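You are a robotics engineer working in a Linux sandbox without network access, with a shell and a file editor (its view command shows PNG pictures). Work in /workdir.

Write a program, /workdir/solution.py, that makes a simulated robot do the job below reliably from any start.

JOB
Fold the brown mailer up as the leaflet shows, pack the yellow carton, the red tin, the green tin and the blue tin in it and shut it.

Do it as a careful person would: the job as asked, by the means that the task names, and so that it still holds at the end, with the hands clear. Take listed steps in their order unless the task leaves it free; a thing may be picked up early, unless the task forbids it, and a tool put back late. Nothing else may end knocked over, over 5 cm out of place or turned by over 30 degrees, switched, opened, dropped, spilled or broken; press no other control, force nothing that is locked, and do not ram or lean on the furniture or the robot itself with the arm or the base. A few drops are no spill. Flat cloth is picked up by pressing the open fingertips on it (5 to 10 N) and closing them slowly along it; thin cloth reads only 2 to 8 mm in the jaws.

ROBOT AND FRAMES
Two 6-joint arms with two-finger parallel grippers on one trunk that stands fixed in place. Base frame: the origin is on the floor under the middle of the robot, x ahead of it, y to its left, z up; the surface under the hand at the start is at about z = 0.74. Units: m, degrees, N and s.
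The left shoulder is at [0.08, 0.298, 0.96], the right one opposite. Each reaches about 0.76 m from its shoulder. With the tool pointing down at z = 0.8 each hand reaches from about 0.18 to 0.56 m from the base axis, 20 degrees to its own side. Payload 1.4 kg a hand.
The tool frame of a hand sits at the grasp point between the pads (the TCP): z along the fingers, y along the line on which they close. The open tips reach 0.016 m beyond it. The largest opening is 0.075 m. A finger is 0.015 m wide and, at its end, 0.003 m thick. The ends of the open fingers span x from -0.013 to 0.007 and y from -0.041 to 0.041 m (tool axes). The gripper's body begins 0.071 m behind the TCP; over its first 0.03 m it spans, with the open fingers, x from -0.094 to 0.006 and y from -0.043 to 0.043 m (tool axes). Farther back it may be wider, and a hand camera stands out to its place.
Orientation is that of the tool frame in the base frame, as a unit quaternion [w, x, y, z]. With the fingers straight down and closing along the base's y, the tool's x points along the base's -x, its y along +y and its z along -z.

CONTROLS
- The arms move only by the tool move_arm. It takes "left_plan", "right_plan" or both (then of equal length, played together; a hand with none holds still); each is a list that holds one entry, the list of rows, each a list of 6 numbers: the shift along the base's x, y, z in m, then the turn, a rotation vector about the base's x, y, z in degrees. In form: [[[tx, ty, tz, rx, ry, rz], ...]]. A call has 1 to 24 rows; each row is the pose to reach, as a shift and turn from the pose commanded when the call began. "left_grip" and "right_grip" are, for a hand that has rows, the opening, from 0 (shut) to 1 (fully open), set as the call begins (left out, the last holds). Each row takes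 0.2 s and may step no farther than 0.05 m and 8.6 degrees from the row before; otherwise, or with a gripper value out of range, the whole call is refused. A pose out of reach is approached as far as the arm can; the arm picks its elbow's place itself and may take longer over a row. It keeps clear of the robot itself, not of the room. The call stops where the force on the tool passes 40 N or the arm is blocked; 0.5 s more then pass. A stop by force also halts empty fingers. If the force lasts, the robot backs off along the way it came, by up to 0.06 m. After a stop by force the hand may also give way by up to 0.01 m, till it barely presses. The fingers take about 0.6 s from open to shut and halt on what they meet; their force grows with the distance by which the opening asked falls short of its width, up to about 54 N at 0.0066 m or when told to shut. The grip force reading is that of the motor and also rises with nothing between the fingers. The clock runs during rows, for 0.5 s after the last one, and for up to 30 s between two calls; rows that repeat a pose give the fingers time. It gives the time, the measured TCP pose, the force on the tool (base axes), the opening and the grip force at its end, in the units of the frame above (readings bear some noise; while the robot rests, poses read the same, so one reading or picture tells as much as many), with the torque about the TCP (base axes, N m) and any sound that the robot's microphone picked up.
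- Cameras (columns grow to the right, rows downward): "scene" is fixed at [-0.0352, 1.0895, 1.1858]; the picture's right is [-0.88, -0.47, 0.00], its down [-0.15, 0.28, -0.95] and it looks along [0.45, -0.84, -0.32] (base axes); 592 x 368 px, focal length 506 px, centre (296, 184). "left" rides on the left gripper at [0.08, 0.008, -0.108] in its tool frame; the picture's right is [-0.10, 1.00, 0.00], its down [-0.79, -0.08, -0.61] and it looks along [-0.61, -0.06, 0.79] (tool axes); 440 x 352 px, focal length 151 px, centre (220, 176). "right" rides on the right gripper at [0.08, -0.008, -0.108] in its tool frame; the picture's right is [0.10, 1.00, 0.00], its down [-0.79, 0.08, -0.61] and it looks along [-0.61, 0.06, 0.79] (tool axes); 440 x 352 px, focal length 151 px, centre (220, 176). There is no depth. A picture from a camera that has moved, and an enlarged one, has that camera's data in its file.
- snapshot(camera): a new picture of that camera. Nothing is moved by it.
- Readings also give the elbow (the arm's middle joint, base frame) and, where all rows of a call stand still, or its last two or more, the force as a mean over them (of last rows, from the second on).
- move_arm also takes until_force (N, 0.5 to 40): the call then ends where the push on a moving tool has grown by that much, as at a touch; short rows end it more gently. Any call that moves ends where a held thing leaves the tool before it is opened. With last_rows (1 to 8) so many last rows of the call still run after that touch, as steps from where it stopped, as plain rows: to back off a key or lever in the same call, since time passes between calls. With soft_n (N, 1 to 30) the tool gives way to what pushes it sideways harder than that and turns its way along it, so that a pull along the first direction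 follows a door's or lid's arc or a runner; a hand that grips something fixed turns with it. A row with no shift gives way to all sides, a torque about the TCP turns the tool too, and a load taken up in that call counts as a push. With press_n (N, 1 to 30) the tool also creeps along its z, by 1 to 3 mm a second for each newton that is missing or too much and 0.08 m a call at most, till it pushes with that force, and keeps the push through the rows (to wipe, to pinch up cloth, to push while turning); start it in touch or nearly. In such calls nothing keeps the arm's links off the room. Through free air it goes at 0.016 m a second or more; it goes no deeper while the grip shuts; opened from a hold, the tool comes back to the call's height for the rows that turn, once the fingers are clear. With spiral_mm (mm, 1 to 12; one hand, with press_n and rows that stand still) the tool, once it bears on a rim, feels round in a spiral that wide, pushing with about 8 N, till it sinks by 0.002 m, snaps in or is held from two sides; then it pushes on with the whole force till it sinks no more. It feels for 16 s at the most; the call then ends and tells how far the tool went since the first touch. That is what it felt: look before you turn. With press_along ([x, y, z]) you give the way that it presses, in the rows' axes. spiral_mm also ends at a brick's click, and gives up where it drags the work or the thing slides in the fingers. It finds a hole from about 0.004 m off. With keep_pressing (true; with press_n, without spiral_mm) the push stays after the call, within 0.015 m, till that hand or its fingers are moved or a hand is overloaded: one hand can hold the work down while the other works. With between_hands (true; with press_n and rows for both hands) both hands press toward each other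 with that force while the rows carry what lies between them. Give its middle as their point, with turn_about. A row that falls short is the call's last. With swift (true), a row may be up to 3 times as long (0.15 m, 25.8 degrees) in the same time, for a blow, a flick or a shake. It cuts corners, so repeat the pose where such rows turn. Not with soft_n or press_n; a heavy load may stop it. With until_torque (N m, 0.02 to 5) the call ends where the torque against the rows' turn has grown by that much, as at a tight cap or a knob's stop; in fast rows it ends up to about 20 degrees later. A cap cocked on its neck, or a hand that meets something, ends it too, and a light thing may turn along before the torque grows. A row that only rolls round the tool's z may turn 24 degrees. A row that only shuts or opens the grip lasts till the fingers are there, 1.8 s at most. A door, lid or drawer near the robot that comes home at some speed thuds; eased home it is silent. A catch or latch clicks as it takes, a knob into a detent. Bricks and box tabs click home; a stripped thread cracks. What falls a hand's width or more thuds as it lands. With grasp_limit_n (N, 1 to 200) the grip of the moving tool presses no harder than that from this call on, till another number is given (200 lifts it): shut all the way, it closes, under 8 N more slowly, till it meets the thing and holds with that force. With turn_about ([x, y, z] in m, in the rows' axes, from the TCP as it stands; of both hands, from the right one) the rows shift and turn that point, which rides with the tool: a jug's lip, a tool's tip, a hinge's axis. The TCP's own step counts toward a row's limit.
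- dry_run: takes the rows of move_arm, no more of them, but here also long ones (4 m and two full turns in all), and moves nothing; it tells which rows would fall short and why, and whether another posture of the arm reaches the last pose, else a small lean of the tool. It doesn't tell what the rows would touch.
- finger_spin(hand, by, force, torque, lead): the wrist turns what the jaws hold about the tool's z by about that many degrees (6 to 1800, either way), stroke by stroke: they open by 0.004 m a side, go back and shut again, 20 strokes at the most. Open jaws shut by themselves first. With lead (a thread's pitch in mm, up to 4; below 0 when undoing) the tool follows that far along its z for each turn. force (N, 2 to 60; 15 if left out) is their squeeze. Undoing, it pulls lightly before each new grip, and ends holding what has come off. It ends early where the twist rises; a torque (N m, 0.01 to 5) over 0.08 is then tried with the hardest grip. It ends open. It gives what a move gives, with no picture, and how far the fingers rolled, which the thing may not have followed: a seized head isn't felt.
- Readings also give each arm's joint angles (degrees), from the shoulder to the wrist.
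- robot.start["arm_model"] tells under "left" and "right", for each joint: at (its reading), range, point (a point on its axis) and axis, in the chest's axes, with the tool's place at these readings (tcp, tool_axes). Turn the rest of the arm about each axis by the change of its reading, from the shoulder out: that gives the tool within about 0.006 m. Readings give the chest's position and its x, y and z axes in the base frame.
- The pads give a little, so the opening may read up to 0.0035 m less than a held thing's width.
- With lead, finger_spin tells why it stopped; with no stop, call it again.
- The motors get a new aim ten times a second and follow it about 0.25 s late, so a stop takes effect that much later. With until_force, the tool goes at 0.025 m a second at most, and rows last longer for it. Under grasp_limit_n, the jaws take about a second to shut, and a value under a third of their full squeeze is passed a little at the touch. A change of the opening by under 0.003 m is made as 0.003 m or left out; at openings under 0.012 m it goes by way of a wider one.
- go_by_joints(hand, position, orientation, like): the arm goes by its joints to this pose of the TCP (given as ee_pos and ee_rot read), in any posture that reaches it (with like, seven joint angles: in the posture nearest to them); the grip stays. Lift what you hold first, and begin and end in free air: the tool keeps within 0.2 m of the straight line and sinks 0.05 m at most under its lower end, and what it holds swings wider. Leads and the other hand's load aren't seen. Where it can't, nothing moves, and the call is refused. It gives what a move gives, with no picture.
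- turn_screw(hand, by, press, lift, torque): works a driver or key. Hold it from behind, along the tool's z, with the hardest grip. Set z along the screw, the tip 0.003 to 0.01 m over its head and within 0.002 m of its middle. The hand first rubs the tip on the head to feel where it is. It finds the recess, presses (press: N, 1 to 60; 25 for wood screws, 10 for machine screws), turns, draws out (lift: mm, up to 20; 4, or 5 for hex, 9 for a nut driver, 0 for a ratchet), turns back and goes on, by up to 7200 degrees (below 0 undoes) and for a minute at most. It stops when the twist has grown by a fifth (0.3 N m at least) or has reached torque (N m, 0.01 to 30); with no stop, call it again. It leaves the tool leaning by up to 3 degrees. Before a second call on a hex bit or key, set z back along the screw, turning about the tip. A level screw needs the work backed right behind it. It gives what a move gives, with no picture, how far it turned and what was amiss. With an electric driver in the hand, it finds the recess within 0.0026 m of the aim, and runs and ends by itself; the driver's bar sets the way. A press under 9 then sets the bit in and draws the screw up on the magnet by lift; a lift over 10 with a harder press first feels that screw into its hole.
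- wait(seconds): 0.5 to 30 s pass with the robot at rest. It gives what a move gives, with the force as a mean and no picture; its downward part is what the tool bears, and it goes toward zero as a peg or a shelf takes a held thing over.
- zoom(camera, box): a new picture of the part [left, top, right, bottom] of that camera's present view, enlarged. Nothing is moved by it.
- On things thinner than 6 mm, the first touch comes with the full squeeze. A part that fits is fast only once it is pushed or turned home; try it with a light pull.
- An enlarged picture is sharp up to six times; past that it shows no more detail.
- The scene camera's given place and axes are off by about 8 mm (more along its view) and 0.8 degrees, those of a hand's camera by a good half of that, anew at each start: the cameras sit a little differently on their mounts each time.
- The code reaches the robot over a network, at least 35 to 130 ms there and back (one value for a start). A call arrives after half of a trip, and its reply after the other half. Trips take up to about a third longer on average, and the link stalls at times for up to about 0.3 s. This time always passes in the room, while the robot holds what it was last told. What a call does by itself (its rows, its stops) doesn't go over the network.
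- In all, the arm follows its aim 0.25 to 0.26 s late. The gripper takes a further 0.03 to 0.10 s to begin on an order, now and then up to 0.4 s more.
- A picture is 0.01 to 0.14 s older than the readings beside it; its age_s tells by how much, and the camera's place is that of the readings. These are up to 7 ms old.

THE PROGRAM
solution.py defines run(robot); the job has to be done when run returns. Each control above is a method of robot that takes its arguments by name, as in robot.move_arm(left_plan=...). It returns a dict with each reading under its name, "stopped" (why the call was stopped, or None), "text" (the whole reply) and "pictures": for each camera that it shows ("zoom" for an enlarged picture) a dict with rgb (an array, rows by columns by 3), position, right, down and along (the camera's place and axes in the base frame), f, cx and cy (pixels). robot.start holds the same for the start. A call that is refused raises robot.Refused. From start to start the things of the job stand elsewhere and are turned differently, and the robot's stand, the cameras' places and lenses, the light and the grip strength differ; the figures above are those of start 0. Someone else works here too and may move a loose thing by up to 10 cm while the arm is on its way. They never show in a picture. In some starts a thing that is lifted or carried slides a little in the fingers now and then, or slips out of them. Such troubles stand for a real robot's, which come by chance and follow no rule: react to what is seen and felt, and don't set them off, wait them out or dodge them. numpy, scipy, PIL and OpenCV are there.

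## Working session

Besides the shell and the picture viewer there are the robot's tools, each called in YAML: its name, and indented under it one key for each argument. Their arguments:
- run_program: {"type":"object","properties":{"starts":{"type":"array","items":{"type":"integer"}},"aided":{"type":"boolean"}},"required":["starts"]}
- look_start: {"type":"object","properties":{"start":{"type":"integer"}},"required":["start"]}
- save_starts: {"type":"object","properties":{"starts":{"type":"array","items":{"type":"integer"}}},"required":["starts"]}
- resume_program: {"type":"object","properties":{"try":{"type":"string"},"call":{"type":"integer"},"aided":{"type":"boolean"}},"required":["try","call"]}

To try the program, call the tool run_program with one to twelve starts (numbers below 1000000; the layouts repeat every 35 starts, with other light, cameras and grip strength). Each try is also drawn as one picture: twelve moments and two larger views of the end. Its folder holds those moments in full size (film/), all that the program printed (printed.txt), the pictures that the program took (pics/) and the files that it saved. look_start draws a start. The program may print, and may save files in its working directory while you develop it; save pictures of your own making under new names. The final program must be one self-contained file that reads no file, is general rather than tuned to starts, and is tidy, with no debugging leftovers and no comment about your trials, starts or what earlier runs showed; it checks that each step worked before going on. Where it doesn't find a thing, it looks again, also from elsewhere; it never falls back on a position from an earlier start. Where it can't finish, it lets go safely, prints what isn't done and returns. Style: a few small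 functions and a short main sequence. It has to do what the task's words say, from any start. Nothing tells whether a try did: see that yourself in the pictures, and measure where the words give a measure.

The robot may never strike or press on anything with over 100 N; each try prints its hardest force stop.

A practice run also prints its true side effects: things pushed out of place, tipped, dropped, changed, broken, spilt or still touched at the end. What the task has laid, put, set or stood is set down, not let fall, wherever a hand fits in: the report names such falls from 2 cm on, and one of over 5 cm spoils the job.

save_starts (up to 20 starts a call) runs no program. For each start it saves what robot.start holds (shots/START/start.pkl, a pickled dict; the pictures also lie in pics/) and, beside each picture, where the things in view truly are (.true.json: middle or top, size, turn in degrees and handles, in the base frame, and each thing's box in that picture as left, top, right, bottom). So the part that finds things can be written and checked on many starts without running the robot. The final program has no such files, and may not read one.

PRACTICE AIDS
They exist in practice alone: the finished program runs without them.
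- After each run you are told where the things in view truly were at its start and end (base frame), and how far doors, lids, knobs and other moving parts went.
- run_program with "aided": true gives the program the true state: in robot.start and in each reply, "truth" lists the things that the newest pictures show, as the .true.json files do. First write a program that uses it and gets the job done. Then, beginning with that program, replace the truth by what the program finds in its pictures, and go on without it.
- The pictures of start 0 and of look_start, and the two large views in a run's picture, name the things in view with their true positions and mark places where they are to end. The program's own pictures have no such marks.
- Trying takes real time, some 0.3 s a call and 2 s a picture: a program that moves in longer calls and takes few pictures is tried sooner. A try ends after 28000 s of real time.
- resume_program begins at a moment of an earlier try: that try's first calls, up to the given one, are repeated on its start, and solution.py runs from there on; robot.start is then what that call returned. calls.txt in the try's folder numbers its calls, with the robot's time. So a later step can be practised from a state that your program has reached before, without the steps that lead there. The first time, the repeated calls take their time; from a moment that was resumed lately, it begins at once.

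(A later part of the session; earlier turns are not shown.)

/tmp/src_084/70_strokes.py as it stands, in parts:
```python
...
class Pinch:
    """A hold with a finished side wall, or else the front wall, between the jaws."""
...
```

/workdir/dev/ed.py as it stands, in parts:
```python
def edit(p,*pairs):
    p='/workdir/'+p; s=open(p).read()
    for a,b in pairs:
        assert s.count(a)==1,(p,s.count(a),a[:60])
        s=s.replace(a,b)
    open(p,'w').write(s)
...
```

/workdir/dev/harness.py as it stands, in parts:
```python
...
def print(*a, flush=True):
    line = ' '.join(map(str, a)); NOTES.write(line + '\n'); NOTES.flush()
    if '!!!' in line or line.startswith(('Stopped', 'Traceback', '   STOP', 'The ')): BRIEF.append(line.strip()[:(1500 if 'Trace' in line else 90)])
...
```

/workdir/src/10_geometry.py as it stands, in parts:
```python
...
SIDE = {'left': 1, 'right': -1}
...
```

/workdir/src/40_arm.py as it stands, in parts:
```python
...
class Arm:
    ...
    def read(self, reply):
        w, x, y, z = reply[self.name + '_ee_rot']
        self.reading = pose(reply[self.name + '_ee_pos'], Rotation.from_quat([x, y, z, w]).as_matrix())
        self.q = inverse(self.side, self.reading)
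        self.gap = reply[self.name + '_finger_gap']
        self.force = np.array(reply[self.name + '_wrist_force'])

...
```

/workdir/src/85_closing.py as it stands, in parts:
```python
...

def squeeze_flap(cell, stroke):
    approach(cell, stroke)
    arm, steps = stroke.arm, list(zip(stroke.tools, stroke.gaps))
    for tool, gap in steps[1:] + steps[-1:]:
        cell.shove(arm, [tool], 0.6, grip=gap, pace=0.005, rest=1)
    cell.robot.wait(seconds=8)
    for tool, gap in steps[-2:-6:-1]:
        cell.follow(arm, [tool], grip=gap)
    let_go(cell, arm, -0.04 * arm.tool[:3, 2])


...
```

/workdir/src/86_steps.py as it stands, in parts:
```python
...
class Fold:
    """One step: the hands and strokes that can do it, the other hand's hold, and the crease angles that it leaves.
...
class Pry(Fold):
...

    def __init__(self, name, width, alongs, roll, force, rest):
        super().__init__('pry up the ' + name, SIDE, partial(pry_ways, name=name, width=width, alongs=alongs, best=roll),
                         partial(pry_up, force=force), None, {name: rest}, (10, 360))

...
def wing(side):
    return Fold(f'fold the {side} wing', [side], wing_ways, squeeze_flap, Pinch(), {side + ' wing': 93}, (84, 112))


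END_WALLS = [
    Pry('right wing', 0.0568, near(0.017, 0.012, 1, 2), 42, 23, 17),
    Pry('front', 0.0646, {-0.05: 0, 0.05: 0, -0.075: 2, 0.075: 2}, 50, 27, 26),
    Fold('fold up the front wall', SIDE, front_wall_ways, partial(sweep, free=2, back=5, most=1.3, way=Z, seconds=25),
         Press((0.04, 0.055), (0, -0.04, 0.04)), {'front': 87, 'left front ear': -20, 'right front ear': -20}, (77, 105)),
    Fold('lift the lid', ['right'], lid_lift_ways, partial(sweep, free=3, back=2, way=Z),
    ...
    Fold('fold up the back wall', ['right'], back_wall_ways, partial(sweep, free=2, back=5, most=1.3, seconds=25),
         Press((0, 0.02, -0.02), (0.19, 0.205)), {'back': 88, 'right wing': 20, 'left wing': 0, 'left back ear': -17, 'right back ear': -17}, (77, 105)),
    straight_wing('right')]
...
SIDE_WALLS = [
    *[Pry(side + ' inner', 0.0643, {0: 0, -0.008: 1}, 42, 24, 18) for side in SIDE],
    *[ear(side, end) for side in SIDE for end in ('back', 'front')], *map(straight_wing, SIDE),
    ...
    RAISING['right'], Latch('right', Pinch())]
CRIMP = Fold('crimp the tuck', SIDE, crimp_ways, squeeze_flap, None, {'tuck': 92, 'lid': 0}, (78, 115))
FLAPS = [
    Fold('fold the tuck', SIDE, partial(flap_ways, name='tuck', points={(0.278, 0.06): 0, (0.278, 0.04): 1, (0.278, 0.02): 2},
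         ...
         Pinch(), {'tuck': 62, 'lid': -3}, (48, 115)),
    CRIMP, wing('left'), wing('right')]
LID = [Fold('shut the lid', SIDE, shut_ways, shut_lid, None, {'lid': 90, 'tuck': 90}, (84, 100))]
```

```bash
cd /workdir && for d in runs/08[45]*; do echo -n "$(basename $d): "; awk '/^== .*fold up the front wall/{f=1;printf "%s %s | ",$(NF-4),$(NF-5)} /^== .*(lift the lid)/{f=0} f&&/inspect<do/{print}' $d/notes.txt | sed 's/.*\(|\).*front=\([0-9-]*([0-9-]*)\).*/\2/' | tr '\n' ' '; awk '/^== .*fold up the back wall/{f=1} /^== .*(straighten|pry up the left|bring)/{f=0} f&&/inspect<do/{print}' $d/notes.txt | sed 's/.*back=\([0-9-]*([0-9-]*)\).*/back \1/' | tr '\n' ' '; echo; done | cut -c1-200
```

```text
084_start12: 90(92) back 88(88) 
084_start2: 87(90) back 89(89) 
084_start3: 88(89) back 88(89) 
084_start5: 88(89) back 88(89) 
084_start7: 88(90) back 90(89) 
084_start8: 90(92) back 88(89) 
085_start0: 87(89)    [390] inspect<do [392.3 -96.8 -41.8] err [-0.7  0.2  0.2] n800 s0.002 back=88 LBE=-17 LW=0(0) RBE=-17(-17) RW=21(19) 
085_start1: 90(92)    [461] inspect<do [390.3 -91.7 -42.8] err [-1.7  0.3  1.2] n859 s0.002 back=89 LBE=-15(-14) LW=-1(0) RBE=-13(-14) RW=20(21) 
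085_start10: 6/9 left |    [252] inspect<do [399.  -95.1 -41.9] err [-1.   0.9  0.1] n1073 s0.004 front=89 LFE=-26(-27) RFE=-27(-27) RW=13(14) back 89(89) 
085_start11: 89(91)    [323] inspect<do [400.5 -95.7 -37.9] err [ 9.5 -3.7  0.1] n871 s0.003 back=91 LBE=-25 LW=1(1) RBE=-25(-25) RW=28(27) 
085_start13: 78(78) back 88(89) 
085_start14: 89(91) back 88(89) 
085_start15: 88(91)    [342] inspect<do [390.2 -98.7 -41.6] err [ 8.2 -1.7  0.4] n787 s0.002 back=90 LBE=-23 LW=0(0) RBE=-23(-22) RW=21(19) 
085_start16: 89(92)    [370] inspect<do [391.4 -96.  -41.8] err [-9.6 -9.  -0.8] n814 s0.002 back=86 lid=6(1) LBE=-12 LW=2(0) RBE=-14(-14) RW=22(21) 
085_start17: 87(90) back 92(92) 
085_start4: 90(90)    [348] inspect<do [395.3 -96.8 -41.4] err [11.3 -4.8 -0.4] n768 s0.004 back=88 LBE=-16 LW=1(0) RBE=-17(-17) RW=21(19) 
085_start6: 74(78) 90(92)    [479] inspect<do [394.8 -98.8 -44. ] err [-2.2 -0.8 -0. ] n810 s0.002 back=90 LBE=-17 LW=-0(0) RBE=-17(-17) RW=22(23) 
085_start9: 84(88) back 89(90) 
```

```bash
cd /workdir && grep -n "fold up the front wall" -A8 runs/085_start13/notes.txt | cut -c1-200; python3 - <<'E'
import re
for run in ('085_start13','085_start6','085_start0'):
    t=open(f'/workdir/runs/{run}/notes.txt').read()
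    n=int(re.search(r'== (\d+) fold up the front wall',t).group(1))
    print(run,n)
    for l in open(f'/workdir/runs/{run}/trace.txt'):
        k=int(l.split()[0])
        if n+9<k<n+34: print(l.rstrip()[:190])
E
```

```text
38:== 277 fold up the front wall left 6/9  (real 305, waited 238)
39-   [283] approach<take [ 388.6 -100.3  -41.7] err [-2.4  1.7  0.3] n431 s0.001 front=18(22)
40-   STOP 305 stopped in row 2 (right hand): the force on the tool passed its limit at 40 N (the readings are from after the stop); the commande shove<sweep<do
41-   !!! withdraw left Failed('a hand bumped into something')
42-   [314] inspect<do [ 393.9 -103.4  -43.9] err [-1.1 -0.4  0.1] n1042 s0.002 front=78(78) LFE=-9(-8) RFE=-9(-8) RW=13(14)
43:   !!! NOT DONE fold up the front wall 314
44-== 314 lift the lid right 12/8  (real 338, waited 270)
45-   [319] approach<take [ 393.5 -103.2  -43.8] err [-1.5 -0.2  0.2] n723 s0.005 
46-   [348] inspect<do [ 399.2 -104.5  -42. ] err [-1.8  1.5 -0. ] n767 s0.001 back=48 lid=2(1) RW=23(26)
47-== 348 fold up the back wall right 12/5  (real 381, waited 309)
48-   [353] approach<take [ 398.6 -105.2  -42. ] err [-2.4  0.8 -0. ] n490 s0.001 
49-   [385] inspect<do [392.7 -97.2 -44.4] err [-1.3  0.8  0.6] n795 s0.002 back=88(89) LBE=-16 LW=-1(0) RBE=-15(-16) RW=21(21)
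50-== 385 straighten the right wing right 10/8  (real 428, waited 353)
51-   [390] approach<take [392.5 -97.5 -44.2] err [-1.5  0.5  0.8] n526 s0.001 
085_start13 277
287 r n2 tip[42.6 -0.7  4.7] miss[ 1.4 -2.2 -1.3] F[1.9 0.1 6.3] gap 74.5 lead[-0.   0.   0.  -0.4  0.2  0.5] press_down<take<do
288 r n2 tip[42.7 -1.1  3.7] miss[ 1.3 -2.5 -1. ] F[-1.6 -0.7 13.2] gap 74.5 lead[-0.   0.   0.  -0.4  0.2  0.5] press_down<take<do
289 r n2 tip[42.3 -1.5  2.4] miss[ 0.7 -2.5 -2.3] F[ 5.7 -1.7 20.3] gap 74.5 lead[-0.   0.   0.  -0.4  0.2  0.5] press_down<take<do
291 l n26 tip[-133.4   75.9   36.1] miss[0.4 1.2 1.2] F[0.2 0.2 3.1] gap 0.0 lead[0. 0. 0. 0. 0. 0.] travel<approach<sweep
292 l n4 tip[-135.1   75.9   11.4] miss[-0.8  1.8 -1.4] F[-1.5  1.7  3.1] gap 0.0 lead[0. 0. 0. 0. 0. 0.] approach<sweep<do
293 l n2 tip[-132.5   74.1   13.4] miss[-0.1 -1.1  0.4] F[ 0.4  1.3 -0.6] gap 0.0 lead[ 0.1 -0.1 -0.1 -0.1  0.1 -0.2] settle<approach<sweep
294 l n2 tip[-132.3   75.3   13.6] miss[ 0.9 -0.3  0.6] F[ 1.1 -0.6 -3.5] gap 0.0 lead[ 0.  -0.1 -0.2  0.2  0.2 -0.3] settle<approach<sweep
295 l n2 tip[-132.8   75.1   13.9] miss[ 0.4 -0.2  1. ] F[-0.8 -0.1 -0.9] gap 0.0 lead[ 0.1 -0.2 -0.2  0.6  0.2 -0.3] settle<approach<sweep
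296 l n5 tip[-117.6   75.9    6.8] miss[0.8 0.5 1.9] F[-2.8  2.4  2.8] gap 0.0 lead[ 0.1 -0.2 -0.2  0.6  0.2 -0.3] sweep<do<attempt
297 l n2 tip[-115.3   75.8   15. ] miss[-0.9  1.7 -0.8] F[-0.9  0.7 -4.9] gap 0.0 lead[ 0.1 -0.2 -0.2  0.6  0.2 -0.3] shove<sweep<do
298 l n3 tip[-109.4   75.6   23.7] miss[-5.4  5.4 -5.9] F[-2.6  1.6 -4.3] gap 0.0 lead[ 0.2  0.  -0.1 -0.4  0.2 -0.2] shove<sweep<do
299 l n3 tip[-93.7  75.7  36.9] miss[-2.6  3.2 -3.6] F[-3.3  2.9 -3.9] gap 0.0 lead[-0.2 -0.2 -0.4 -1.7 -0.3 -0.6] shove<sweep<do
300 l n2 tip[-84.9  76.3  41.1] miss[-5.   6.1 -5. ] F[-7.1  6.  -1.6] gap 0.0 lead[-0.2 -0.3 -0.6 -2.5 -0.3 -0.8] shove<sweep<do
301 l n2 tip[-60.2  75.4  50.7] miss[ 2.  -1.2  2.5] F[-4.6  3.3 -0.2] gap 0.0 lead[-0.1 -0.1 -0.9 -4.4 -0.3 -1.2] shove<sweep<do
302 l n2 tip[-42.5  74.9  51.1] miss[ 4.  -3.7  5.4] F[-6.5  6.3  1.6] gap 0.0 lead[-0.   0.1 -0.7 -4.4 -0.2 -1. ] shove<sweep<do
303 l n2 tip[-29.9  74.6  42.2] miss[ 3.9 -3.9  3.5] F[-4.9  3.7  3.2] gap 0.0 lead[ 0.1  0.3 -1.  -2.3 -0.2 -0.7] shove<sweep<do
304 l n2 tip[-25.2  74.4  36.1] miss[ 1.3 -2.   5.3] F[-8.2  8.3  8.6] gap 0.0 lead[ 0.2  0.2 -0.7 -1.3 -0.1 -0.4] shove<sweep<do
306 r n2 tip[41.6 -0.9  1.5] miss[ 0.6 -1.6 -3.2] F[ 1.  -3.8 25.2] gap 74.5 lead[-0.   0.   0.  -0.4  0.2  0.5] shove<sweep<do
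306 l n2 tip[-17.   76.4  34.6] miss[ 0.1 -0.1  0.1] F[-0.6 -1.2  2.8] gap 0.0 lead[0. 0. 0. 0. 0. 0.] shove<sweep<do
307 l n5 tip[-50.7  76.3  69.5] miss[-2.   3.  -4.9] F[ 1.9 -3.7 -1.4] gap 0.0 lead[0. 0. 0. 0. 0. 0.] let_go<withdraw<do
308 r n7 tip[74.3 -9.8 69.9] miss[ 0.8 -1.9 -5. ] F[-0.1  0.6 -2.3] gap 74.5 lead[0. 0. 0. 0. 0. 0.] let_go<leave<do
310 r n29 tip[  70.1 -174.1  229. ] miss[ 2.5 -2.2 -5.5] F[ 2.2 -0.6  0.5] gap 74.5 lead[0. 0. 0. 0. 0. 0.] travel<look_at<inspect
085_start6 332
342 r n2 tip[41.  -0.8  4.3] miss[ 0.1 -1.2 -1.7] F[ 6.1 -0.8  6.2] gap 75.0 lead[-0.   0.5 -0.4  0.2 -0.1  0.4] press_down<take<do
343 r n2 tip[41.8 -1.1  2.7] miss[ 0.5 -1.9 -1.5] F[ 5.1 -1.3 12.9] gap 74.7 lead[-0.   0.5 -0.4  0.2 -0.1  0.4] press_down<take<do
344 r n2 tip[42.  -1.8  1.4] miss[ 0.2 -2.5 -2.8] F[ 3.4 -2.  18.9] gap 74.7 lead[-0.   0.5 -0.4  0.2 -0.1  0.4] press_down<take<do
346 l n25 tip[-133.1   74.    35.8] miss[-0.8 -0.4  0.9] F[0.5 0.1 2.7] gap 0.0 lead[0. 0. 0. 0. 0. 0.] travel<approach<sweep
347 l n4 tip[-134.6   74.6   12.8] miss[-0.9  0.4 -0.1] F[-0.2  0.   3.9] gap 0.0 lead[0. 0. 0. 0. 0. 0.] approach<sweep<do
348 l n2 tip[-133.7   74.8   12.2] miss[-0.2 -0.1 -0.7] F[ 1.4 -0.8  1.8] gap 0.0 lead[ 0.1  0.3 -0.  -0.5  0.4 -0.4] settle<approach<sweep
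349 l n5 tip[-119.5   75.3    4.1] miss[-0.5  0.7 -0.8] F[-4.1  3.5  2.3] gap 0.0 lead[ 0.1  0.3 -0.  -0.5  0.4 -0.4] sweep<do<attempt
350 l n2 tip[-116.3   75.7   12. ] miss[-1.1  1.8 -3. ] F[-1.7  0.1 -3.7] gap 0.0 lead[ 0.1  0.3 -0.  -0.5  0.4 -0.4] shove<sweep<do
351 l n3 tip[-109.    76.    24.7] miss[-4.3  5.  -4.2] F[-1.6  0.3 -4.5] gap 0.0 lead[ 0.  -0.2 -0.1 -0.5  0.1 -0.3] shove<sweep<do
352 l n3 tip[-94.6  76.1  34.9] miss[-2.6  3.7 -5.3] F[-5.3  3.1 -3.2] gap 0.0 lead[ 0.   0.  -0.1 -2.7  0.2 -0.4] shove<sweep<do
353 l n2 tip[-84.4  76.   41.8] miss[-4.6  5.3 -4.2] F[-5.   3.3 -5.6] gap 0.0 lead[ 0.1 -0.4 -0.3 -3.2  0.3 -0.7] shove<sweep<do
354 l n2 tip[-60.9  75.7  52.5] miss[ 1.8 -0.6  4.3] F[-5.9  5.4  1.7] gap 0.0 lead[ 0.  -0.3 -0.7 -4.5  0.1 -1.1] shove<sweep<do
355 l n2 tip[-42.5  74.9  49.7] miss[ 4.1 -4.   4. ] F[-7.6  5.6  0.5] gap 0.0 lead[ 0.1  0.3 -0.7 -4.4 -0.1 -1.4] shove<sweep<do
356 l n2 tip[-31.4  74.7  42.3] miss[ 2.9 -2.9  3.7] F[-6.   7.1  2.2] gap 0.0 lead[-0.   0.1 -0.3 -3.3 -0.6 -1. ] shove<sweep<do
357 l n2 tip[-25.1  74.9  35.2] miss[ 1.6 -1.7  4.4] F[-8.6  6.8  7.8] gap 0.0 lead[ 0.1  0.3 -0.3 -2.4 -0.4 -0.7] shove<sweep<do
359 r n2 tip[40.9 -2.7  0.6] miss[-1.  -2.5 -3.6] F[ 3.4 -3.8 22.9] gap 74.7 lead[-0.   0.5 -0.4  0.2 -0.1  0.4] shove<sweep<do
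359 l n2 tip[-18.5  75.9  33.4] miss[-0.  -0.1  0.1] F[ 0.5 -1.5  3. ] gap 0.0 lead[0. 0. 0. 0. 0. 0.] shove<sweep<do
360 l n5 tip[-48.9  75.4  69.8] miss[-0.2  0.8 -3.9] F[ 4.  -3.9 -1.6] gap 0.0 lead[0. 0. 0. 0. 0. 0.] let_go<withdraw<do
361 r n7 tip[74.4 -9.5 70.8] miss[ 2.1 -0.8 -3.1] F[-6.1 -0.4  1.1] gap 75.0 lead[0. 0. 0. 0. 0. 0.] let_go<leave<do
363 r n26 tip[  93.5 -155.8  224.5] miss[ 1.4 -2.3 -4.3] F[2.6 0.4 0.1] gap 75.0 lead[0. 0. 0. 0. 0. 0.] travel<look_at<inspect
364 l n12 tip[-84.6 134.  226.4] miss[-3.   2.1 -4.5] F[-0.5  0.2 -2.8] gap 0.0 lead[0. 0. 0. 0. 0. 0.] travel<look_at<inspect
085_start0 283
293 r n4 tip[41.7  0.8  6.7] miss[ 1.7 -0.5  1.7] F[-0.9 -0.8  2.1] gap 74.5 lead[ 0.1 -0.5  0.6 -0.4 -0.3  0.1] press_down<take<do
294 r n2 tip[43.   0.4  5.9] miss[ 2.4 -1.6 -0.1] F[3.9 1.3 3.2] gap 74.5 lead[ 0.1 -0.5  0.6 -0.4 -0.3  0.1] press_down<take<do
295 r n2 tip[43.7  0.4  4.2] miss[ 2.9 -1.9 -1.6] F[6.7 0.3 8.7] gap 74.5 lead[ 0.1 -0.5  0.6 -0.4 -0.3  0.1] press_down<take<do
296 r n2 tip[43.9 -0.4  2.6] miss[ 2.6 -2.6 -3.2] F[-1.8 -1.3 16.3] gap 74.2 lead[ 0.1 -0.5  0.6 -0.4 -0.3  0.1] press_down<take<do
298 l n26 tip[-134.9   75.1   35.5] miss[-0.9  1.3  0.6] F[ 0.5 -0.9  3.2] gap 0.0 lead[0. 0. 0. 0. 0. 0.] travel<approach<sweep
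299 l n4 tip[-135.8   75.1   12.1] miss[-1.4  1.5 -0.8] F[-1.2  1.8  3.4] gap 0.0 lead[0. 0. 0. 0. 0. 0.] approach<sweep<do
300 l n2 tip[-134.6   74.9   12.2] miss[-0.8  0.5 -0.7] F[-0.7  0.7  3. ] gap 0.0 lead[ 0.2  0.3 -0.1 -0.5  0.4 -0.2] settle<approach<sweep
301 l n2 tip[-131.1   75.2   13.7] miss[ 2.  -1.5  0.7] F[ 0.9 -0.7 -3.1] gap 0.0 lead[-0.1 -0.  -0.4  0.1  0.1 -0.3] settle<approach<sweep
302 l n2 tip[-132.3   74.6   13.8] miss[ 0.8 -1.2  0.8] F[ 1.2 -0.4 -4.4] gap 0.0 lead[ 0.1 -0.2 -0.2  0.6  0.2 -0.2] settle<approach<sweep
303 l n5 tip[-118.7   75.3    5.9] miss[0.2 0.2 0.9] F[-2.7  2.2  3. ] gap 0.0 lead[ 0.1 -0.2 -0.2  0.6  0.2 -0.2] sweep<do<attempt
304 l n2 tip[-116.5   75.6   12.9] miss[-1.2  1.8 -1.9] F[-1.1 -1.2 -4.4] gap 0.0 lead[ 0.1 -0.2 -0.2  0.6  0.2 -0.2] shove<sweep<do
305 l n3 tip[-111.2   76.    22.1] miss[-5.9  6.3 -6.6] F[-5.5  3.9 -2.1] gap 0.0 lead[ 0.1 -0.4 -0.3  0.4  0.  -0.1] shove<sweep<do
306 l n3 tip[-94.1  76.6  37.7] miss[-1.9  3.7 -2.5] F[-4.4  3.2 -3.9] gap 0.0 lead[ 0.  -0.4 -0.4 -2.1  0.2 -0.5] shove<sweep<do
307 l n2 tip[-81.6  76.3  44.2] miss[-2.4  3.7 -1.9] F[-7.1  6.4 -0.7] gap 0.0 lead[ 0.1 -0.3 -0.6 -2.8  0.  -1. ] shove<sweep<do
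308 l n2 tip[-62.9  75.5  49.9] miss[0.3 0.4 1.7] F[-6.4  6.6  1.7] gap 0.0 lead[ 0.  -0.1 -0.7 -4.  -0.3 -1.2] shove<sweep<do
309 l n2 tip[-41.8  73.2  50.2] miss[ 3.6 -5.6  4.5] F[-6.4  6.5  1.9] gap 0.0 lead[ 0.2  0.2 -0.9 -3.9 -0.2 -1.4] shove<sweep<do
310 l n2 tip[-30.5  73.8  43.3] miss[ 2.9 -4.1  4.5] F[-6.1  4.9  2.8] gap 0.0 lead[-0.1  0.1 -0.8 -2.2 -0.5 -1.1] shove<sweep<do
311 l n2 tip[-23.9  73.9  36. ] miss[ 2.  -3.2  5.2] F[-7.8  5.5  8.5] gap 0.0 lead[-0.1  0.3 -0.8 -0.9 -0.5 -0.7] shove<sweep<do
312 l n2 tip[-19.5  74.6  30. ] miss[ 2.1 -2.4  6.4] F[-9.4  4.4 14.1] gap 0.0 lead[-0.3  0.8 -0.7 -0.4 -0.7 -0.5] shove<sweep<do
313 l n1 tip[-18.6  74.7  28.6] miss[ 2.8 -2.9  4.9] F[-7.7  3.  14. ] gap 0.0 lead[-0.2  1.  -0.4 -0.3 -0.6 -0.2] shove<sweep<do
315 l n10 tip[-78.3  74.2  44.1] miss[-1.2  0.1 -2. ] F[ 3.8 -2.8 -3. ] gap 0.0 lead[0. 0. 0. 0. 0. 0.] sweep<do<attempt
316 l n6 tip[-114.1   74.7   91.2] miss[ 0.8 -0.6 -0.4] F[ 2.8 -2.7 -1.9] gap 0.0 lead[0. 0. 0. 0. 0. 0.] let_go<sweep<do
```

```bash
cd /workdir && python3 - <<'E'
exec(open('dev/ed.py').read())
edit('src/85_closing.py',
("def squeeze_flap(cell, stroke):\n    approach", "def squeeze_flap(cell, stroke, back):\n    \"\"\"Play a stroke that ends in a squeeze, stay there while the crease sets, and go some poses back.\"\"\"\n    approach"),
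("steps[-2:-6:-1]:", "steps[::-1][1:back + 1]:"))
edit('src/86_steps.py',
("wing_ways, squeeze_flap, Pinch()", "wing_ways, partial(squeeze_flap, back=4), Pinch()"),
("CRIMP = Fold('crimp the tuck', SIDE, crimp_ways, squeeze_flap, None, {'tuck': 92, 'lid': 0}, (78, 115))\n", ""),
("    CRIMP, wing('left'), wing('right')]", "    Fold('crimp the tuck', SIDE, crimp_ways, partial(squeeze_flap, back=7), None, {'tuck': 90, 'lid': 4}, (78, 115)),\n    wing('left'), wing('right')]"),
("def __init__(self, name, width, alongs, roll, force, rest):", "def __init__(self, name, width, alongs, roll, force, rest, least):"),
("{name: rest}, (10, 360))", "{name: rest}, (least, 360))"),
("42, 23, 17),", "42, 21, 17, 9),"), ("50, 27, 26),", "50, 27, 26, 10),"), ("42, 24, 18) for", "42, 24, 18, 7) for"),
("'right front ear': -20}, (77, 105))", "'right front ear': -20}, (81, 105))"),
("'right back ear': -17}, (77, 105))", "'right back ear': -17}, (81, 105))"))
E
grep -n "CRIMP" src/*.py; cat dev/full.py dev/peeky.py; dev/mk.sh full; V=1 timeout 500 python3 dev/smoke.py 18 2>&1 | tail -15 | cut -c1-200
```

```text
def experiment(spy):
    main(spy)
def experiment(spy):
    main(spy)
18 775 calls 92 s: bring[ 390. -100.  -42.], put 12, put 12, purw r4, puf r11, fufw l6/9, ll r12/7, fubw r12/5, srw r10/5, bring[390. -70.   1.], puli l5, puri r5, tilbe l7/5, tilfe l9/4, tirbe r5/7, 
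```

run_program:
  starts: [13,14,16,18,19,35,36,37,38,39,40,41]
  aided: true

```text
start 13: the program ran to its end; ended at 2359 s after 1342 calls; force stops 0; side effects: none; picture: runs/091_start13/film.png
truly, at the start (base frame, m): brown mailer middle [0.27, 0.081, 0.741], turned -102.0 degrees; yellow carton middle [0.552, -0.126, 0.751], turned 24.0 degrees; brown mailer inside top [0.274, 0.08, 0.743], turned -102.0 degrees; red tin middle [0.342, 0.406, 0.75], turned -31.0 degrees; green tin middle [0.445, 0.379, 0.75], turned 160.0 degrees; blue tin middle [0.306, -0.299, 0.75], turned 116.0 degrees; brown mailer left wall top middle [0.307, 0.249, 0.741], turned to 0.0 degrees (shut 90.0, open 0.0); brown mailer left inner wall middle [0.314, 0.284, 0.741], turned to 0.0 degrees (shut 90.0, open 0.0); brown mailer left outer wall middle [0.299, 0.214, 0.741], turned to 0.0 degrees (shut 90.0, open 0.0); brown mailer left front ear middle [0.204, 0.227, 0.741], turned to -0.0 degrees (shut 90.0, open 0.0); brown mailer left back ear middle [0.39, 0.186, 0.741], turned to 0.0 degrees (shut 90.0, open 0.0); brown mailer front wall middle [0.176, 0.102, 0.741], turned to 0.0 degrees (shut 90.0, open 0.0); brown mailer back wall middle [0.364, 0.06, 0.741], turned to -0.0 degrees (shut 90.0, open 0.0); brown mailer left lid wing middle [0.483, 0.153, 0.741], turned to 0.0 degrees (shut 90.0, open 0.0); brown mailer lid middle [0.457, 0.04, 0.741], turned to -0.0 degrees (shut 90.0, open 0.0); brown mailer right outer wall middle [0.241, -0.052, 0.741], turned to 0.0 degrees (shut 90.0, open 0.0)
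truly, at the end (base frame, m): brown mailer middle [0.375, -0.042, 0.741], turned -132.0 degrees; brown mailer right wall top middle [0.308, -0.116, 0.806], turned to 92.9 degrees (shut 90.0, open 0.0); brown mailer left wall top middle [0.443, 0.032, 0.806], turned to 91.0 degrees (shut 90.0, open 0.0); brown mailer right lid wing middle [0.314, -0.11, 0.78], turned to 90.8 degrees (shut 90.0, open 0.0); brown mailer right outer wall middle [0.306, -0.118, 0.774], turned to 89.6 degrees (shut 90.0, open 0.0); brown mailer right inner wall middle [0.31, -0.113, 0.774], turned to 86.5 degrees (shut 90.0, open 0.0); brown mailer left front ear middle [0.416, 0.056, 0.773], turned to 89.6 degrees (shut 90.0, open 0.0); brown mailer left lid wing middle [0.437, 0.026, 0.78], turned to 91.4 degrees (shut 90.0, open 0.0); brown mailer left outer wall middle [0.445, 0.035, 0.774], turned to 89.6 degrees (shut 90.0, open 0.0); brown mailer left inner wall middle [0.44, 0.03, 0.774], turned to 88.3 degrees (shut 90.0, open 0.0); brown mailer front wall middle [0.328, 0.001, 0.774], turned to 89.3 degrees (shut 90.0, open 0.0); brown mailer lid middle [0.375, -0.042, 0.804], turned to 91.0 degrees (shut 90.0, open 0.0); brown mailer tuck flap middle [0.332, -0.002, 0.773], turned to 94.1 degrees (shut 90.0, open 0.0); brown mailer back wall middle [0.422, -0.084, 0.774], turned to 91.2 degrees (shut 90.0, open 0.0)
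truly, parts that move: brown mailer left wall top turns from 90 (shut) to 0 (open) degrees: 0 at the start, -2.8 to 94 on the way, 91 at the end; brown mailer left inner wall turns from 90 (shut) to 0 (open) degrees: 0 at the start, 0 to 102.6 on the way, 88.3 at the end; brown mailer left outer wall turns from 90 (shut) to 0 (open) degrees: 0 at the start, -0.2 to 90.6 on the way, 89.6 at the end; brown mailer left front ear turns from 90 (shut) to 0 (open) degrees: -0 at the start, -56.2 to 151.1 on the way, 89.6 at the end; brown mailer left back ear turns from 90 (shut) to 0 (open) degrees: 0 at the start, -30.8 to 157.2 on the way, 89.6 at the end; brown mailer front wall turns from 90 (shut) to 0 (open) degrees: 0 at the start, 0 to 154.2 on the way, 89.3 at the end; brown mailer back wall turns from 90 (shut) to 0 (open) degrees: -0 at the start, -0.2 to 148.6 on the way, 91.2 at the end; brown mailer left lid wing turns from 90 (shut) to 0 (open) degrees: 0 at the start, 0 to 155.2 on the way, 91.4 at the end
!!! NOT DONE pry up the front 252
!!! NOT DONE shut the lid 1290
!!! NOT DONE shut the lid 1316
end 1342 real 1738 cpu 171

start 14: the program ran to its end; ended at 2365 s after 1316 calls; force stops 3, the hardest at 40 N; side effects: none; picture: runs/091_start14/film.png
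truly, at the start (base frame, m): brown mailer middle [0.372, 0.043, 0.741], turned -92.0 degrees; yellow carton middle [0.529, -0.175, 0.751], turned -54.0 degrees; brown mailer inside top [0.376, 0.043, 0.743], turned -92.0 degrees; red tin middle [0.313, 0.359, 0.75], turned 120.0 degrees; green tin middle [0.526, 0.245, 0.75], turned -123.0 degrees; blue tin middle [0.27, -0.25, 0.75], turned -76.0 degrees; brown mailer right front ear middle [0.272, -0.082, 0.741], turned to -0.0 degrees (shut 90.0, open 0.0); brown mailer right outer wall middle [0.367, -0.093, 0.741], turned to 0.0 degrees (shut 90.0, open 0.0); brown mailer front wall middle [0.276, 0.047, 0.741], turned to 0.0 degrees (shut 90.0, open 0.0); brown mailer right wall top middle [0.365, -0.129, 0.741], turned to 0.0 degrees (shut 90.0, open 0.0); brown mailer right inner wall middle [0.364, -0.164, 0.741], turned to 0.0 degrees (shut 90.0, open 0.0); brown mailer left front ear middle [0.282, 0.175, 0.741], turned to -0.0 degrees (shut 90.0, open 0.0); brown mailer left outer wall middle [0.378, 0.179, 0.741], turned to 0.0 degrees (shut 90.0, open 0.0); brown mailer left wall top middle [0.379, 0.215, 0.741], turned to 0.0 degrees (shut 90.0, open 0.0); brown mailer right back ear middle [0.462, -0.089, 0.741], turned to 0.0 degrees (shut 90.0, open 0.0); brown mailer left inner wall middle [0.381, 0.25, 0.741], turned to 0.0 degrees (shut 90.0, open 0.0)
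truly, at the end (base frame, m): brown mailer middle [0.359, -0.021, 0.741], turned -130.0 degrees; brown mailer left wall top middle [0.423, 0.056, 0.806], turned to 91.8 degrees (shut 90.0, open 0.0); brown mailer right wall top middle [0.295, -0.099, 0.806], turned to 92.3 degrees (shut 90.0, open 0.0); brown mailer left front ear middle [0.396, 0.078, 0.773], turned to 89.6 degrees (shut 90.0, open 0.0); brown mailer left lid wing middle [0.417, 0.049, 0.78], turned to 91.7 degrees (shut 90.0, open 0.0); brown mailer right lid wing middle [0.301, -0.092, 0.78], turned to 91.0 degrees (shut 90.0, open 0.0); brown mailer right outer wall middle [0.293, -0.101, 0.774], turned to 89.6 degrees (shut 90.0, open 0.0); brown mailer right inner wall middle [0.298, -0.096, 0.774], turned to 87.1 degrees (shut 90.0, open 0.0); brown mailer left outer wall middle [0.425, 0.058, 0.774], turned to 89.6 degrees (shut 90.0, open 0.0); brown mailer left inner wall middle [0.421, 0.053, 0.774], turned to 87.6 degrees (shut 90.0, open 0.0); brown mailer lid middle [0.359, -0.022, 0.804], turned to 90.9 degrees (shut 90.0, open 0.0); brown mailer front wall middle [0.31, 0.02, 0.774], turned to 89.2 degrees (shut 90.0, open 0.0); brown mailer tuck flap middle [0.312, 0.017, 0.773], turned to 90.2 degrees (shut 90.0, open 0.0); brown mailer back wall middle [0.408, -0.062, 0.774], turned to 91.2 degrees (shut 90.0, open 0.0)
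truly, parts that move: brown mailer right front ear turns from 90 (shut) to 0 (open) degrees: -0 at the start, -26.3 to 146.9 on the way, 89.6 at the end; brown mailer right outer wall turns from 90 (shut) to 0 (open) degrees: 0 at the start, -0.2 to 90.4 on the way, 89.6 at the end; brown mailer front wall turns from 90 (shut) to 0 (open) degrees: 0 at the start, 0 to 152 on the way, 89.2 at the end; brown mailer right wall top turns from 90 (shut) to 0 (open) degrees: 0 at the start, -0.1 to 99.2 on the way, 92.3 at the end; brown mailer right inner wall turns from 90 (shut) to 0 (open) degrees: 0 at the start, -0.1 to 106.6 on the way, 87.1 at the end; brown mailer left front ear turns from 90 (shut) to 0 (open) degrees: -0 at the start, -48.8 to 150.8 on the way, 89.6 at the end; brown mailer left outer wall turns from 90 (shut) to 0 (open) degrees: 0 at the start, -0.2 to 90.4 on the way, 89.6 at the end; brown mailer left wall top turns from 90 (shut) to 0 (open) degrees: 0 at the start, -3.3 to 98.1 on the way, 91.8 at the end
!!! withdraw right Failed('a hand bumped into something')
!!! NOT DONE pry up the right wing 234
STOP 277 stopped in row 3 (right hand): the force on the tool passed its limit at 40 N (th
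!!! withdraw right Failed('a hand bumped into something')
!!! NOT DONE pry up the front 284
STOP 299 stopped in row 1 (right hand): the force on the tool passed its limit at 40 N (th
!!! withdraw right Failed('a hand bumped into something')
!!! NOT DONE pry up the front 306
end 1316 real 1669 cpu 168

start 16: the program ran to its end; ended at 2818 s after 1584 calls; force stops 2, the hardest at 40 N; side effects: none; picture: runs/091_start16/film.png
truly, at the start (base frame, m): brown mailer middle [0.273, 0.024, 0.741], turned -109.0 degrees; yellow carton middle [0.391, -0.291, 0.751], turned 123.0 degrees; brown mailer inside top [0.277, 0.023, 0.743], turned -109.0 degrees; red tin middle [0.209, 0.271, 0.75], turned -143.0 degrees; green tin middle [0.327, 0.313, 0.75], turned -129.0 degrees; blue tin middle [0.492, -0.257, 0.75], turned 37.0 degrees; brown mailer left wall top middle [0.33, 0.186, 0.741], turned to 0.0 degrees (shut 90.0, open 0.0); brown mailer left inner wall middle [0.342, 0.22, 0.741], turned to 0.0 degrees (shut 90.0, open 0.0); brown mailer left outer wall middle [0.318, 0.152, 0.741], turned to 0.0 degrees (shut 90.0, open 0.0); brown mailer left back ear middle [0.406, 0.114, 0.741], turned to 0.0 degrees (shut 90.0, open 0.0); brown mailer right back ear middle [0.321, -0.129, 0.741], turned to 0.0 degrees (shut 90.0, open 0.0); brown mailer left front ear middle [0.226, 0.177, 0.741], turned to -0.0 degrees (shut 90.0, open 0.0); brown mailer right outer wall middle [0.228, -0.104, 0.741], turned to 0.0 degrees (shut 90.0, open 0.0); brown mailer right lid wing middle [0.417, -0.149, 0.741], turned to 0.0 degrees (shut 90.0, open 0.0); brown mailer back wall middle [0.365, -0.008, 0.741], turned to -0.0 degrees (shut 90.0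, open 0.0); brown mailer right wall top middle [0.216, -0.138, 0.741], turned to 0.0 degrees (shut 90.0, open 0.0)
truly, at the end (base frame, m): brown mailer middle [0.426, -0.066, 0.741], turned -127.0 degrees; green tin middle [0.436, -0.003, 0.753], turned 163.0 degrees; brown mailer right wall top middle [0.366, -0.145, 0.806], turned to 91.2 degrees (shut 90.0, open 0.0); brown mailer right lid wing middle [0.367, -0.136, 0.797], turned to 91.3 degrees (shut 90.0, open 0.0); brown mailer right outer wall middle [0.364, -0.148, 0.774], turned to 89.6 degrees (shut 90.0, open 0.0); leaflet middle [0.572, 0.411, 0.873], turned -80.0 degrees; brown mailer lid middle [0.428, -0.067, 0.82], turned to 76.2 degrees (shut 90.0, open 0.0); brown mailer left front ear middle [0.458, 0.036, 0.773], turned to 89.6 degrees (shut 90.0, open 0.0); brown mailer back wall middle [0.477, -0.104, 0.774], turned to 91.2 degrees (shut 90.0, open 0.0); brown mailer tuck flap middle [0.378, -0.029, 0.805], turned to 100.2 degrees (shut 90.0, open 0.0); brown mailer left wall top middle [0.487, 0.014, 0.807], turned to 90.2 degrees (shut 90.0, open 0.0); brown mailer left lid wing middle [0.477, 0.009, 0.797], turned to 94.0 degrees (shut 90.0, open 0.0); brown mailer front wall middle [0.375, -0.027, 0.774], turned to 89.2 degrees (shut 90.0, open 0.0); brown mailer left outer wall middle [0.489, 0.017, 0.774], turned to 89.6 degrees (shut 90.0, open 0.0)
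truly, parts that move: brown mailer left wall top turns from 90 (shut) to 0 (open) degrees: 0 at the start, -0.6 to 96.4 on the way, 90.2 at the end; brown mailer left inner wall turns from 90 (shut) to 0 (open) degrees: 0 at the start, 0 to 106.1 on the way, 89.2 at the end; brown mailer left outer wall turns from 90 (shut) to 0 (open) degrees: 0 at the start, -0.2 to 91.5 on the way, 89.6 at the end; brown mailer left back ear turns from 90 (shut) to 0 (open) degrees: 0 at the start, -29.3 to 157.5 on the way, 89.6 at the end; brown mailer right back ear turns from 90 (shut) to 0 (open) degrees: 0 at the start, -29.3 to 151.1 on the way, 89.6 at the end; brown mailer left front ear turns from 90 (shut) to 0 (open) degrees: -0 at the start, -48.9 to 153.1 on the way, 89.6 at the end; brown mailer right outer wall turns from 90 (shut) to 0 (open) degrees: 0 at the start, -0.4 to 90.4 on the way, 89.6 at the end; brown mailer right lid wing turns from 90 (shut) to 0 (open) degrees: 0 at the start, -24.1 to 153.9 on the way, 91.3 at the end
!!! NOT DONE shut the lid 1448
!!! NOT DONE shut the lid 1475
!!! NOT DONE shut the lid 1502
!!! NOT DONE shut the lid 1528
!!! NOT DONE shut the lid 1555
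!!! NOT DONE shut the lid 1582
Stopped, as the hands did not manage to shut the lid. Not done: shutting it.
!!! back_off 1582 Failed('the hands did not manage to shut the lid')
end 1584 real 2105 cpu 280

start 18: the program ran to its end; ended at 2157 s after 1187 calls; force stops 0; side effects: none; picture: runs/091_start18/film.png
truly, at the start (base frame, m): brown mailer middle [0.406, 0.004, 0.741], turned -104.0 degrees; yellow carton middle [0.454, -0.366, 0.751], turned 128.0 degrees; brown mailer inside top [0.41, 0.003, 0.743], turned -104.0 degrees; red tin middle [0.322, 0.264, 0.75], turned -147.0 degrees; green tin middle [0.525, 0.279, 0.75], turned 77.0 degrees; blue tin middle [0.692, -0.243, 0.75], turned 150.0 degrees; brown mailer right front ear middle [0.282, -0.097, 0.741], turned to -0.0 degrees (shut 90.0, open 0.0); brown mailer left front ear middle [0.345, 0.153, 0.741], turned to -0.0 degrees (shut 90.0, open 0.0); brown mailer right wall top middle [0.363, -0.162, 0.741], turned to 0.0 degrees (shut 90.0, open 0.0); brown mailer right outer wall middle [0.372, -0.127, 0.741], turned to 0.0 degrees (shut 90.0, open 0.0); brown mailer right inner wall middle [0.355, -0.196, 0.741], turned to 0.0 degrees (shut 90.0, open 0.0); brown mailer front wall middle [0.313, 0.028, 0.741], turned to 0.0 degrees (shut 90.0, open 0.0); brown mailer left outer wall middle [0.44, 0.136, 0.741], turned to 0.0 degrees (shut 90.0, open 0.0); brown mailer left wall top middle [0.448, 0.171, 0.741], turned to 0.0 degrees (shut 90.0, open 0.0); brown mailer right back ear middle [0.466, -0.144, 0.741], turned to 0.0 degrees (shut 90.0, open 0.0); brown mailer left inner wall middle [0.457, 0.205, 0.741], turned to 0.0 degrees (shut 90.0, open 0.0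)
truly, at the end (base frame, m): brown mailer middle [0.358, -0.025, 0.741], turned -130.0 degrees; brown mailer left wall top middle [0.423, 0.052, 0.807], turned to 88.1 degrees (shut 90.0, open 0.0); brown mailer right wall top middle [0.294, -0.102, 0.807], turned to 89.5 degrees (shut 90.0, open 0.0); brown mailer left front ear middle [0.396, 0.075, 0.773], turned to 89.6 degrees (shut 90.0, open 0.0); brown mailer left lid wing middle [0.418, 0.046, 0.78], turned to 89.2 degrees (shut 90.0, open 0.0); brown mailer left outer wall middle [0.425, 0.054, 0.774], turned to 89.6 degrees (shut 90.0, open 0.0); brown mailer left inner wall middle [0.42, 0.049, 0.775], turned to 91.2 degrees (shut 90.0, open 0.0); brown mailer lid middle [0.359, -0.025, 0.804], turned to 90.9 degrees (shut 90.0, open 0.0); brown mailer front wall middle [0.309, 0.017, 0.774], turned to 89.2 degrees (shut 90.0, open 0.0); brown mailer tuck flap middle [0.312, 0.014, 0.773], turned to 90.5 degrees (shut 90.0, open 0.0); brown mailer right lid wing middle [0.299, -0.096, 0.78], turned to 89.3 degrees (shut 90.0, open 0.0); brown mailer right outer wall middle [0.292, -0.104, 0.774], turned to 89.6 degrees (shut 90.0, open 0.0); brown mailer right inner wall middle [0.296, -0.099, 0.775], turned to 89.9 degrees (shut 90.0, open 0.0); brown mailer back wall middle [0.407, -0.066, 0.774], turned to 91.2 degrees (shut 90.0, open 0.0); leaflet middle [0.706, 0.325, 0.873], turned -97.0 degrees
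truly, parts that move: brown mailer right front ear turns from 90 (shut) to 0 (open) degrees: -0 at the start, -26.6 to 150 on the way, 89.6 at the end; brown mailer left front ear turns from 90 (shut) to 0 (open) degrees: -0 at the start, -49.3 to 149.2 on the way, 89.6 at the end; brown mailer right wall top turns from 90 (shut) to 0 (open) degrees: 0 at the start, 0 to 98.2 on the way, 89.5 at the end; brown mailer right outer wall turns from 90 (shut) to 0 (open) degrees: 0 at the start, -0.2 to 90.4 on the way, 89.6 at the end; brown mailer right inner wall turns from 90 (shut) to 0 (open) degrees: 0 at the start, -0.1 to 109.5 on the way, 89.9 at the end; brown mailer front wall turns from 90 (shut) to 0 (open) degrees: 0 at the start, 0 to 152.2 on the way, 89.2 at the end; brown mailer left outer wall turns from 90 (shut) to 0 (open) degrees: 0 at the start, -0.2 to 90.9 on the way, 89.6 at the end; brown mailer left wall top turns from 90 (shut) to 0 (open) degrees: 0 at the start, -3.3 to 92.5 on the way, 88.1 at the end
STOP 843 stopped in row 2 (right hand): the held thing left the tool; the commanded pose i
end 1187 real 1526 cpu 148

start 19: the program ran to its end; ended at 2196 s after 1255 calls; force stops 1, the hardest at 40 N; side effects: none; picture: runs/091_start19/film.png
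truly, at the start (base frame, m): brown mailer middle [0.439, -0.025, 0.741], turned -106.0 degrees; yellow carton middle [0.516, -0.301, 0.751], turned 102.0 degrees; brown mailer inside top [0.443, -0.026, 0.743], turned -106.0 degrees; red tin middle [0.448, 0.313, 0.75], turned 35.0 degrees; green tin middle [0.438, 0.482, 0.75], turned -42.0 degrees; blue tin middle [0.317, -0.322, 0.75], turned 8.0 degrees; brown mailer right front ear middle [0.313, -0.123, 0.741], turned to -0.0 degrees (shut 90.0, open 0.0); brown mailer right outer wall middle [0.402, -0.156, 0.741], turned to 0.0 degrees (shut 90.0, open 0.0); brown mailer right wall top middle [0.393, -0.19, 0.741], turned to 0.0 degrees (shut 90.0, open 0.0); brown mailer left front ear middle [0.382, 0.125, 0.741], turned to -0.0 degrees (shut 90.0, open 0.0); brown mailer right inner wall middle [0.383, -0.224, 0.741], turned to 0.0 degrees (shut 90.0, open 0.0); brown mailer front wall middle [0.347, 0.001, 0.741], turned to 0.0 degrees (shut 90.0, open 0.0); brown mailer left outer wall middle [0.476, 0.106, 0.741], turned to 0.0 degrees (shut 90.0, open 0.0); brown mailer right back ear middle [0.496, -0.175, 0.741], turned to 0.0 degrees (shut 90.0, open 0.0); brown mailer left wall top middle [0.486, 0.141, 0.741], turned to 0.0 degrees (shut 90.0, open 0.0); brown mailer left inner wall middle [0.495, 0.175, 0.741], turned to 0.0 degrees (shut 90.0, open 0.0)
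truly, at the end (base frame, m): brown mailer middle [0.383, -0.046, 0.741], turned -129.0 degrees; brown mailer right wall top middle [0.319, -0.124, 0.806], turned to 91.8 degrees (shut 90.0, open 0.0); brown mailer right outer wall middle [0.317, -0.126, 0.774], turned to 89.6 degrees (shut 90.0, open 0.0); brown mailer right lid wing middle [0.325, -0.117, 0.78], turned to 92.0 degrees (shut 90.0, open 0.0); brown mailer right inner wall middle [0.322, -0.121, 0.774], turned to 87.6 degrees (shut 90.0, open 0.0); brown mailer left wall top middle [0.447, 0.031, 0.806], turned to 91.3 degrees (shut 90.0, open 0.0); brown mailer left front ear middle [0.419, 0.054, 0.773], turned to 89.6 degrees (shut 90.0, open 0.0); brown mailer front wall middle [0.333, -0.005, 0.774], turned to 89.3 degrees (shut 90.0, open 0.0); brown mailer tuck flap middle [0.337, -0.008, 0.773], turned to 92.0 degrees (shut 90.0, open 0.0); brown mailer left lid wing middle [0.441, 0.024, 0.78], turned to 93.1 degrees (shut 90.0, open 0.0); brown mailer lid middle [0.383, -0.046, 0.804], turned to 90.9 degrees (shut 90.0, open 0.0); brown mailer left inner wall middle [0.444, 0.028, 0.774], turned to 88.0 degrees (shut 90.0, open 0.0); brown mailer left outer wall middle [0.449, 0.034, 0.774], turned to 89.6 degrees (shut 90.0, open 0.0); brown mailer back wall middle [0.432, -0.086, 0.774], turned to 91.2 degrees (shut 90.0, open 0.0)
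truly, parts that move: brown mailer right front ear turns from 90 (shut) to 0 (open) degrees: -0 at the start, -26.7 to 148 on the way, 89.6 at the end; brown mailer right outer wall turns from 90 (shut) to 0 (open) degrees: 0 at the start, -0.2 to 90.4 on the way, 89.6 at the end; brown mailer right wall top turns from 90 (shut) to 0 (open) degrees: 0 at the start, -0.2 to 98.8 on the way, 91.8 at the end; brown mailer left front ear turns from 90 (shut) to 0 (open) degrees: -0 at the start, -49.4 to 147.3 on the way, 89.6 at the end; brown mailer right inner wall turns from 90 (shut) to 0 (open) degrees: 0 at the start, -0.1 to 109.7 on the way, 87.6 at the end; brown mailer front wall turns from 90 (shut) to 0 (open) degrees: 0 at the start, 0 to 152.2 on the way, 89.3 at the end; brown mailer left outer wall turns from 90 (shut) to 0 (open) degrees: 0 at the start, -0.2 to 90.4 on the way, 89.6 at the end; brown mailer right back ear turns from 90 (shut) to 0 (open) degrees: 0 at the start, -27.2 to 151.5 on the way, 89.6 at the end
STOP 198 stopped in row 3 (right hand): the force on the tool passed its limit at 40 N (th
!!! withdraw right Failed('a hand bumped into something')
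!!! NOT DONE pry up the front 205
!!! NOT DONE shut the lid 1205
!!! NOT DONE shut the lid 1230
end 1255 real 1606 cpu 154

start 35: the program ran to its end; ended at 2235 s after 1201 calls; force stops 0; side effects: none; picture: runs/091_start35/film.png
truly, at the start (base frame, m): brown mailer middle [0.394, 0.09, 0.741], turned -101.0 degrees; yellow carton middle [0.201, -0.098, 0.751], turned 2.0 degrees; brown mailer inside top [0.398, 0.089, 0.743], turned -101.0 degrees; red tin middle [0.266, 0.393, 0.75], turned 20.0 degrees; green tin middle [0.445, 0.396, 0.75], turned -23.0 degrees; blue tin middle [0.204, -0.244, 0.75], turned 75.0 degrees; brown mailer left front ear middle [0.325, 0.234, 0.741], turned to -0.0 degrees (shut 90.0, open 0.0); brown mailer right front ear middle [0.277, -0.018, 0.741], turned to -0.0 degrees (shut 90.0, open 0.0); brown mailer right wall top middle [0.362, -0.079, 0.741], turned to 0.0 degrees (shut 90.0, open 0.0); brown mailer right outer wall middle [0.369, -0.044, 0.741], turned to 0.0 degrees (shut 90.0, open 0.0); brown mailer left outer wall middle [0.42, 0.224, 0.741], turned to 0.0 degrees (shut 90.0, open 0.0); brown mailer right inner wall middle [0.355, -0.113, 0.741], turned to 0.0 degrees (shut 90.0, open 0.0); brown mailer left wall top middle [0.427, 0.259, 0.741], turned to 0.0 degrees (shut 90.0, open 0.0); brown mailer left inner wall middle [0.434, 0.293, 0.741], turned to 0.0 degrees (shut 90.0, open 0.0); brown mailer front wall middle [0.3, 0.108, 0.741], turned to 0.0 degrees (shut 90.0, open 0.0); brown mailer right back ear middle [0.464, -0.054, 0.741], turned to 0.0 degrees (shut 90.0, open 0.0)
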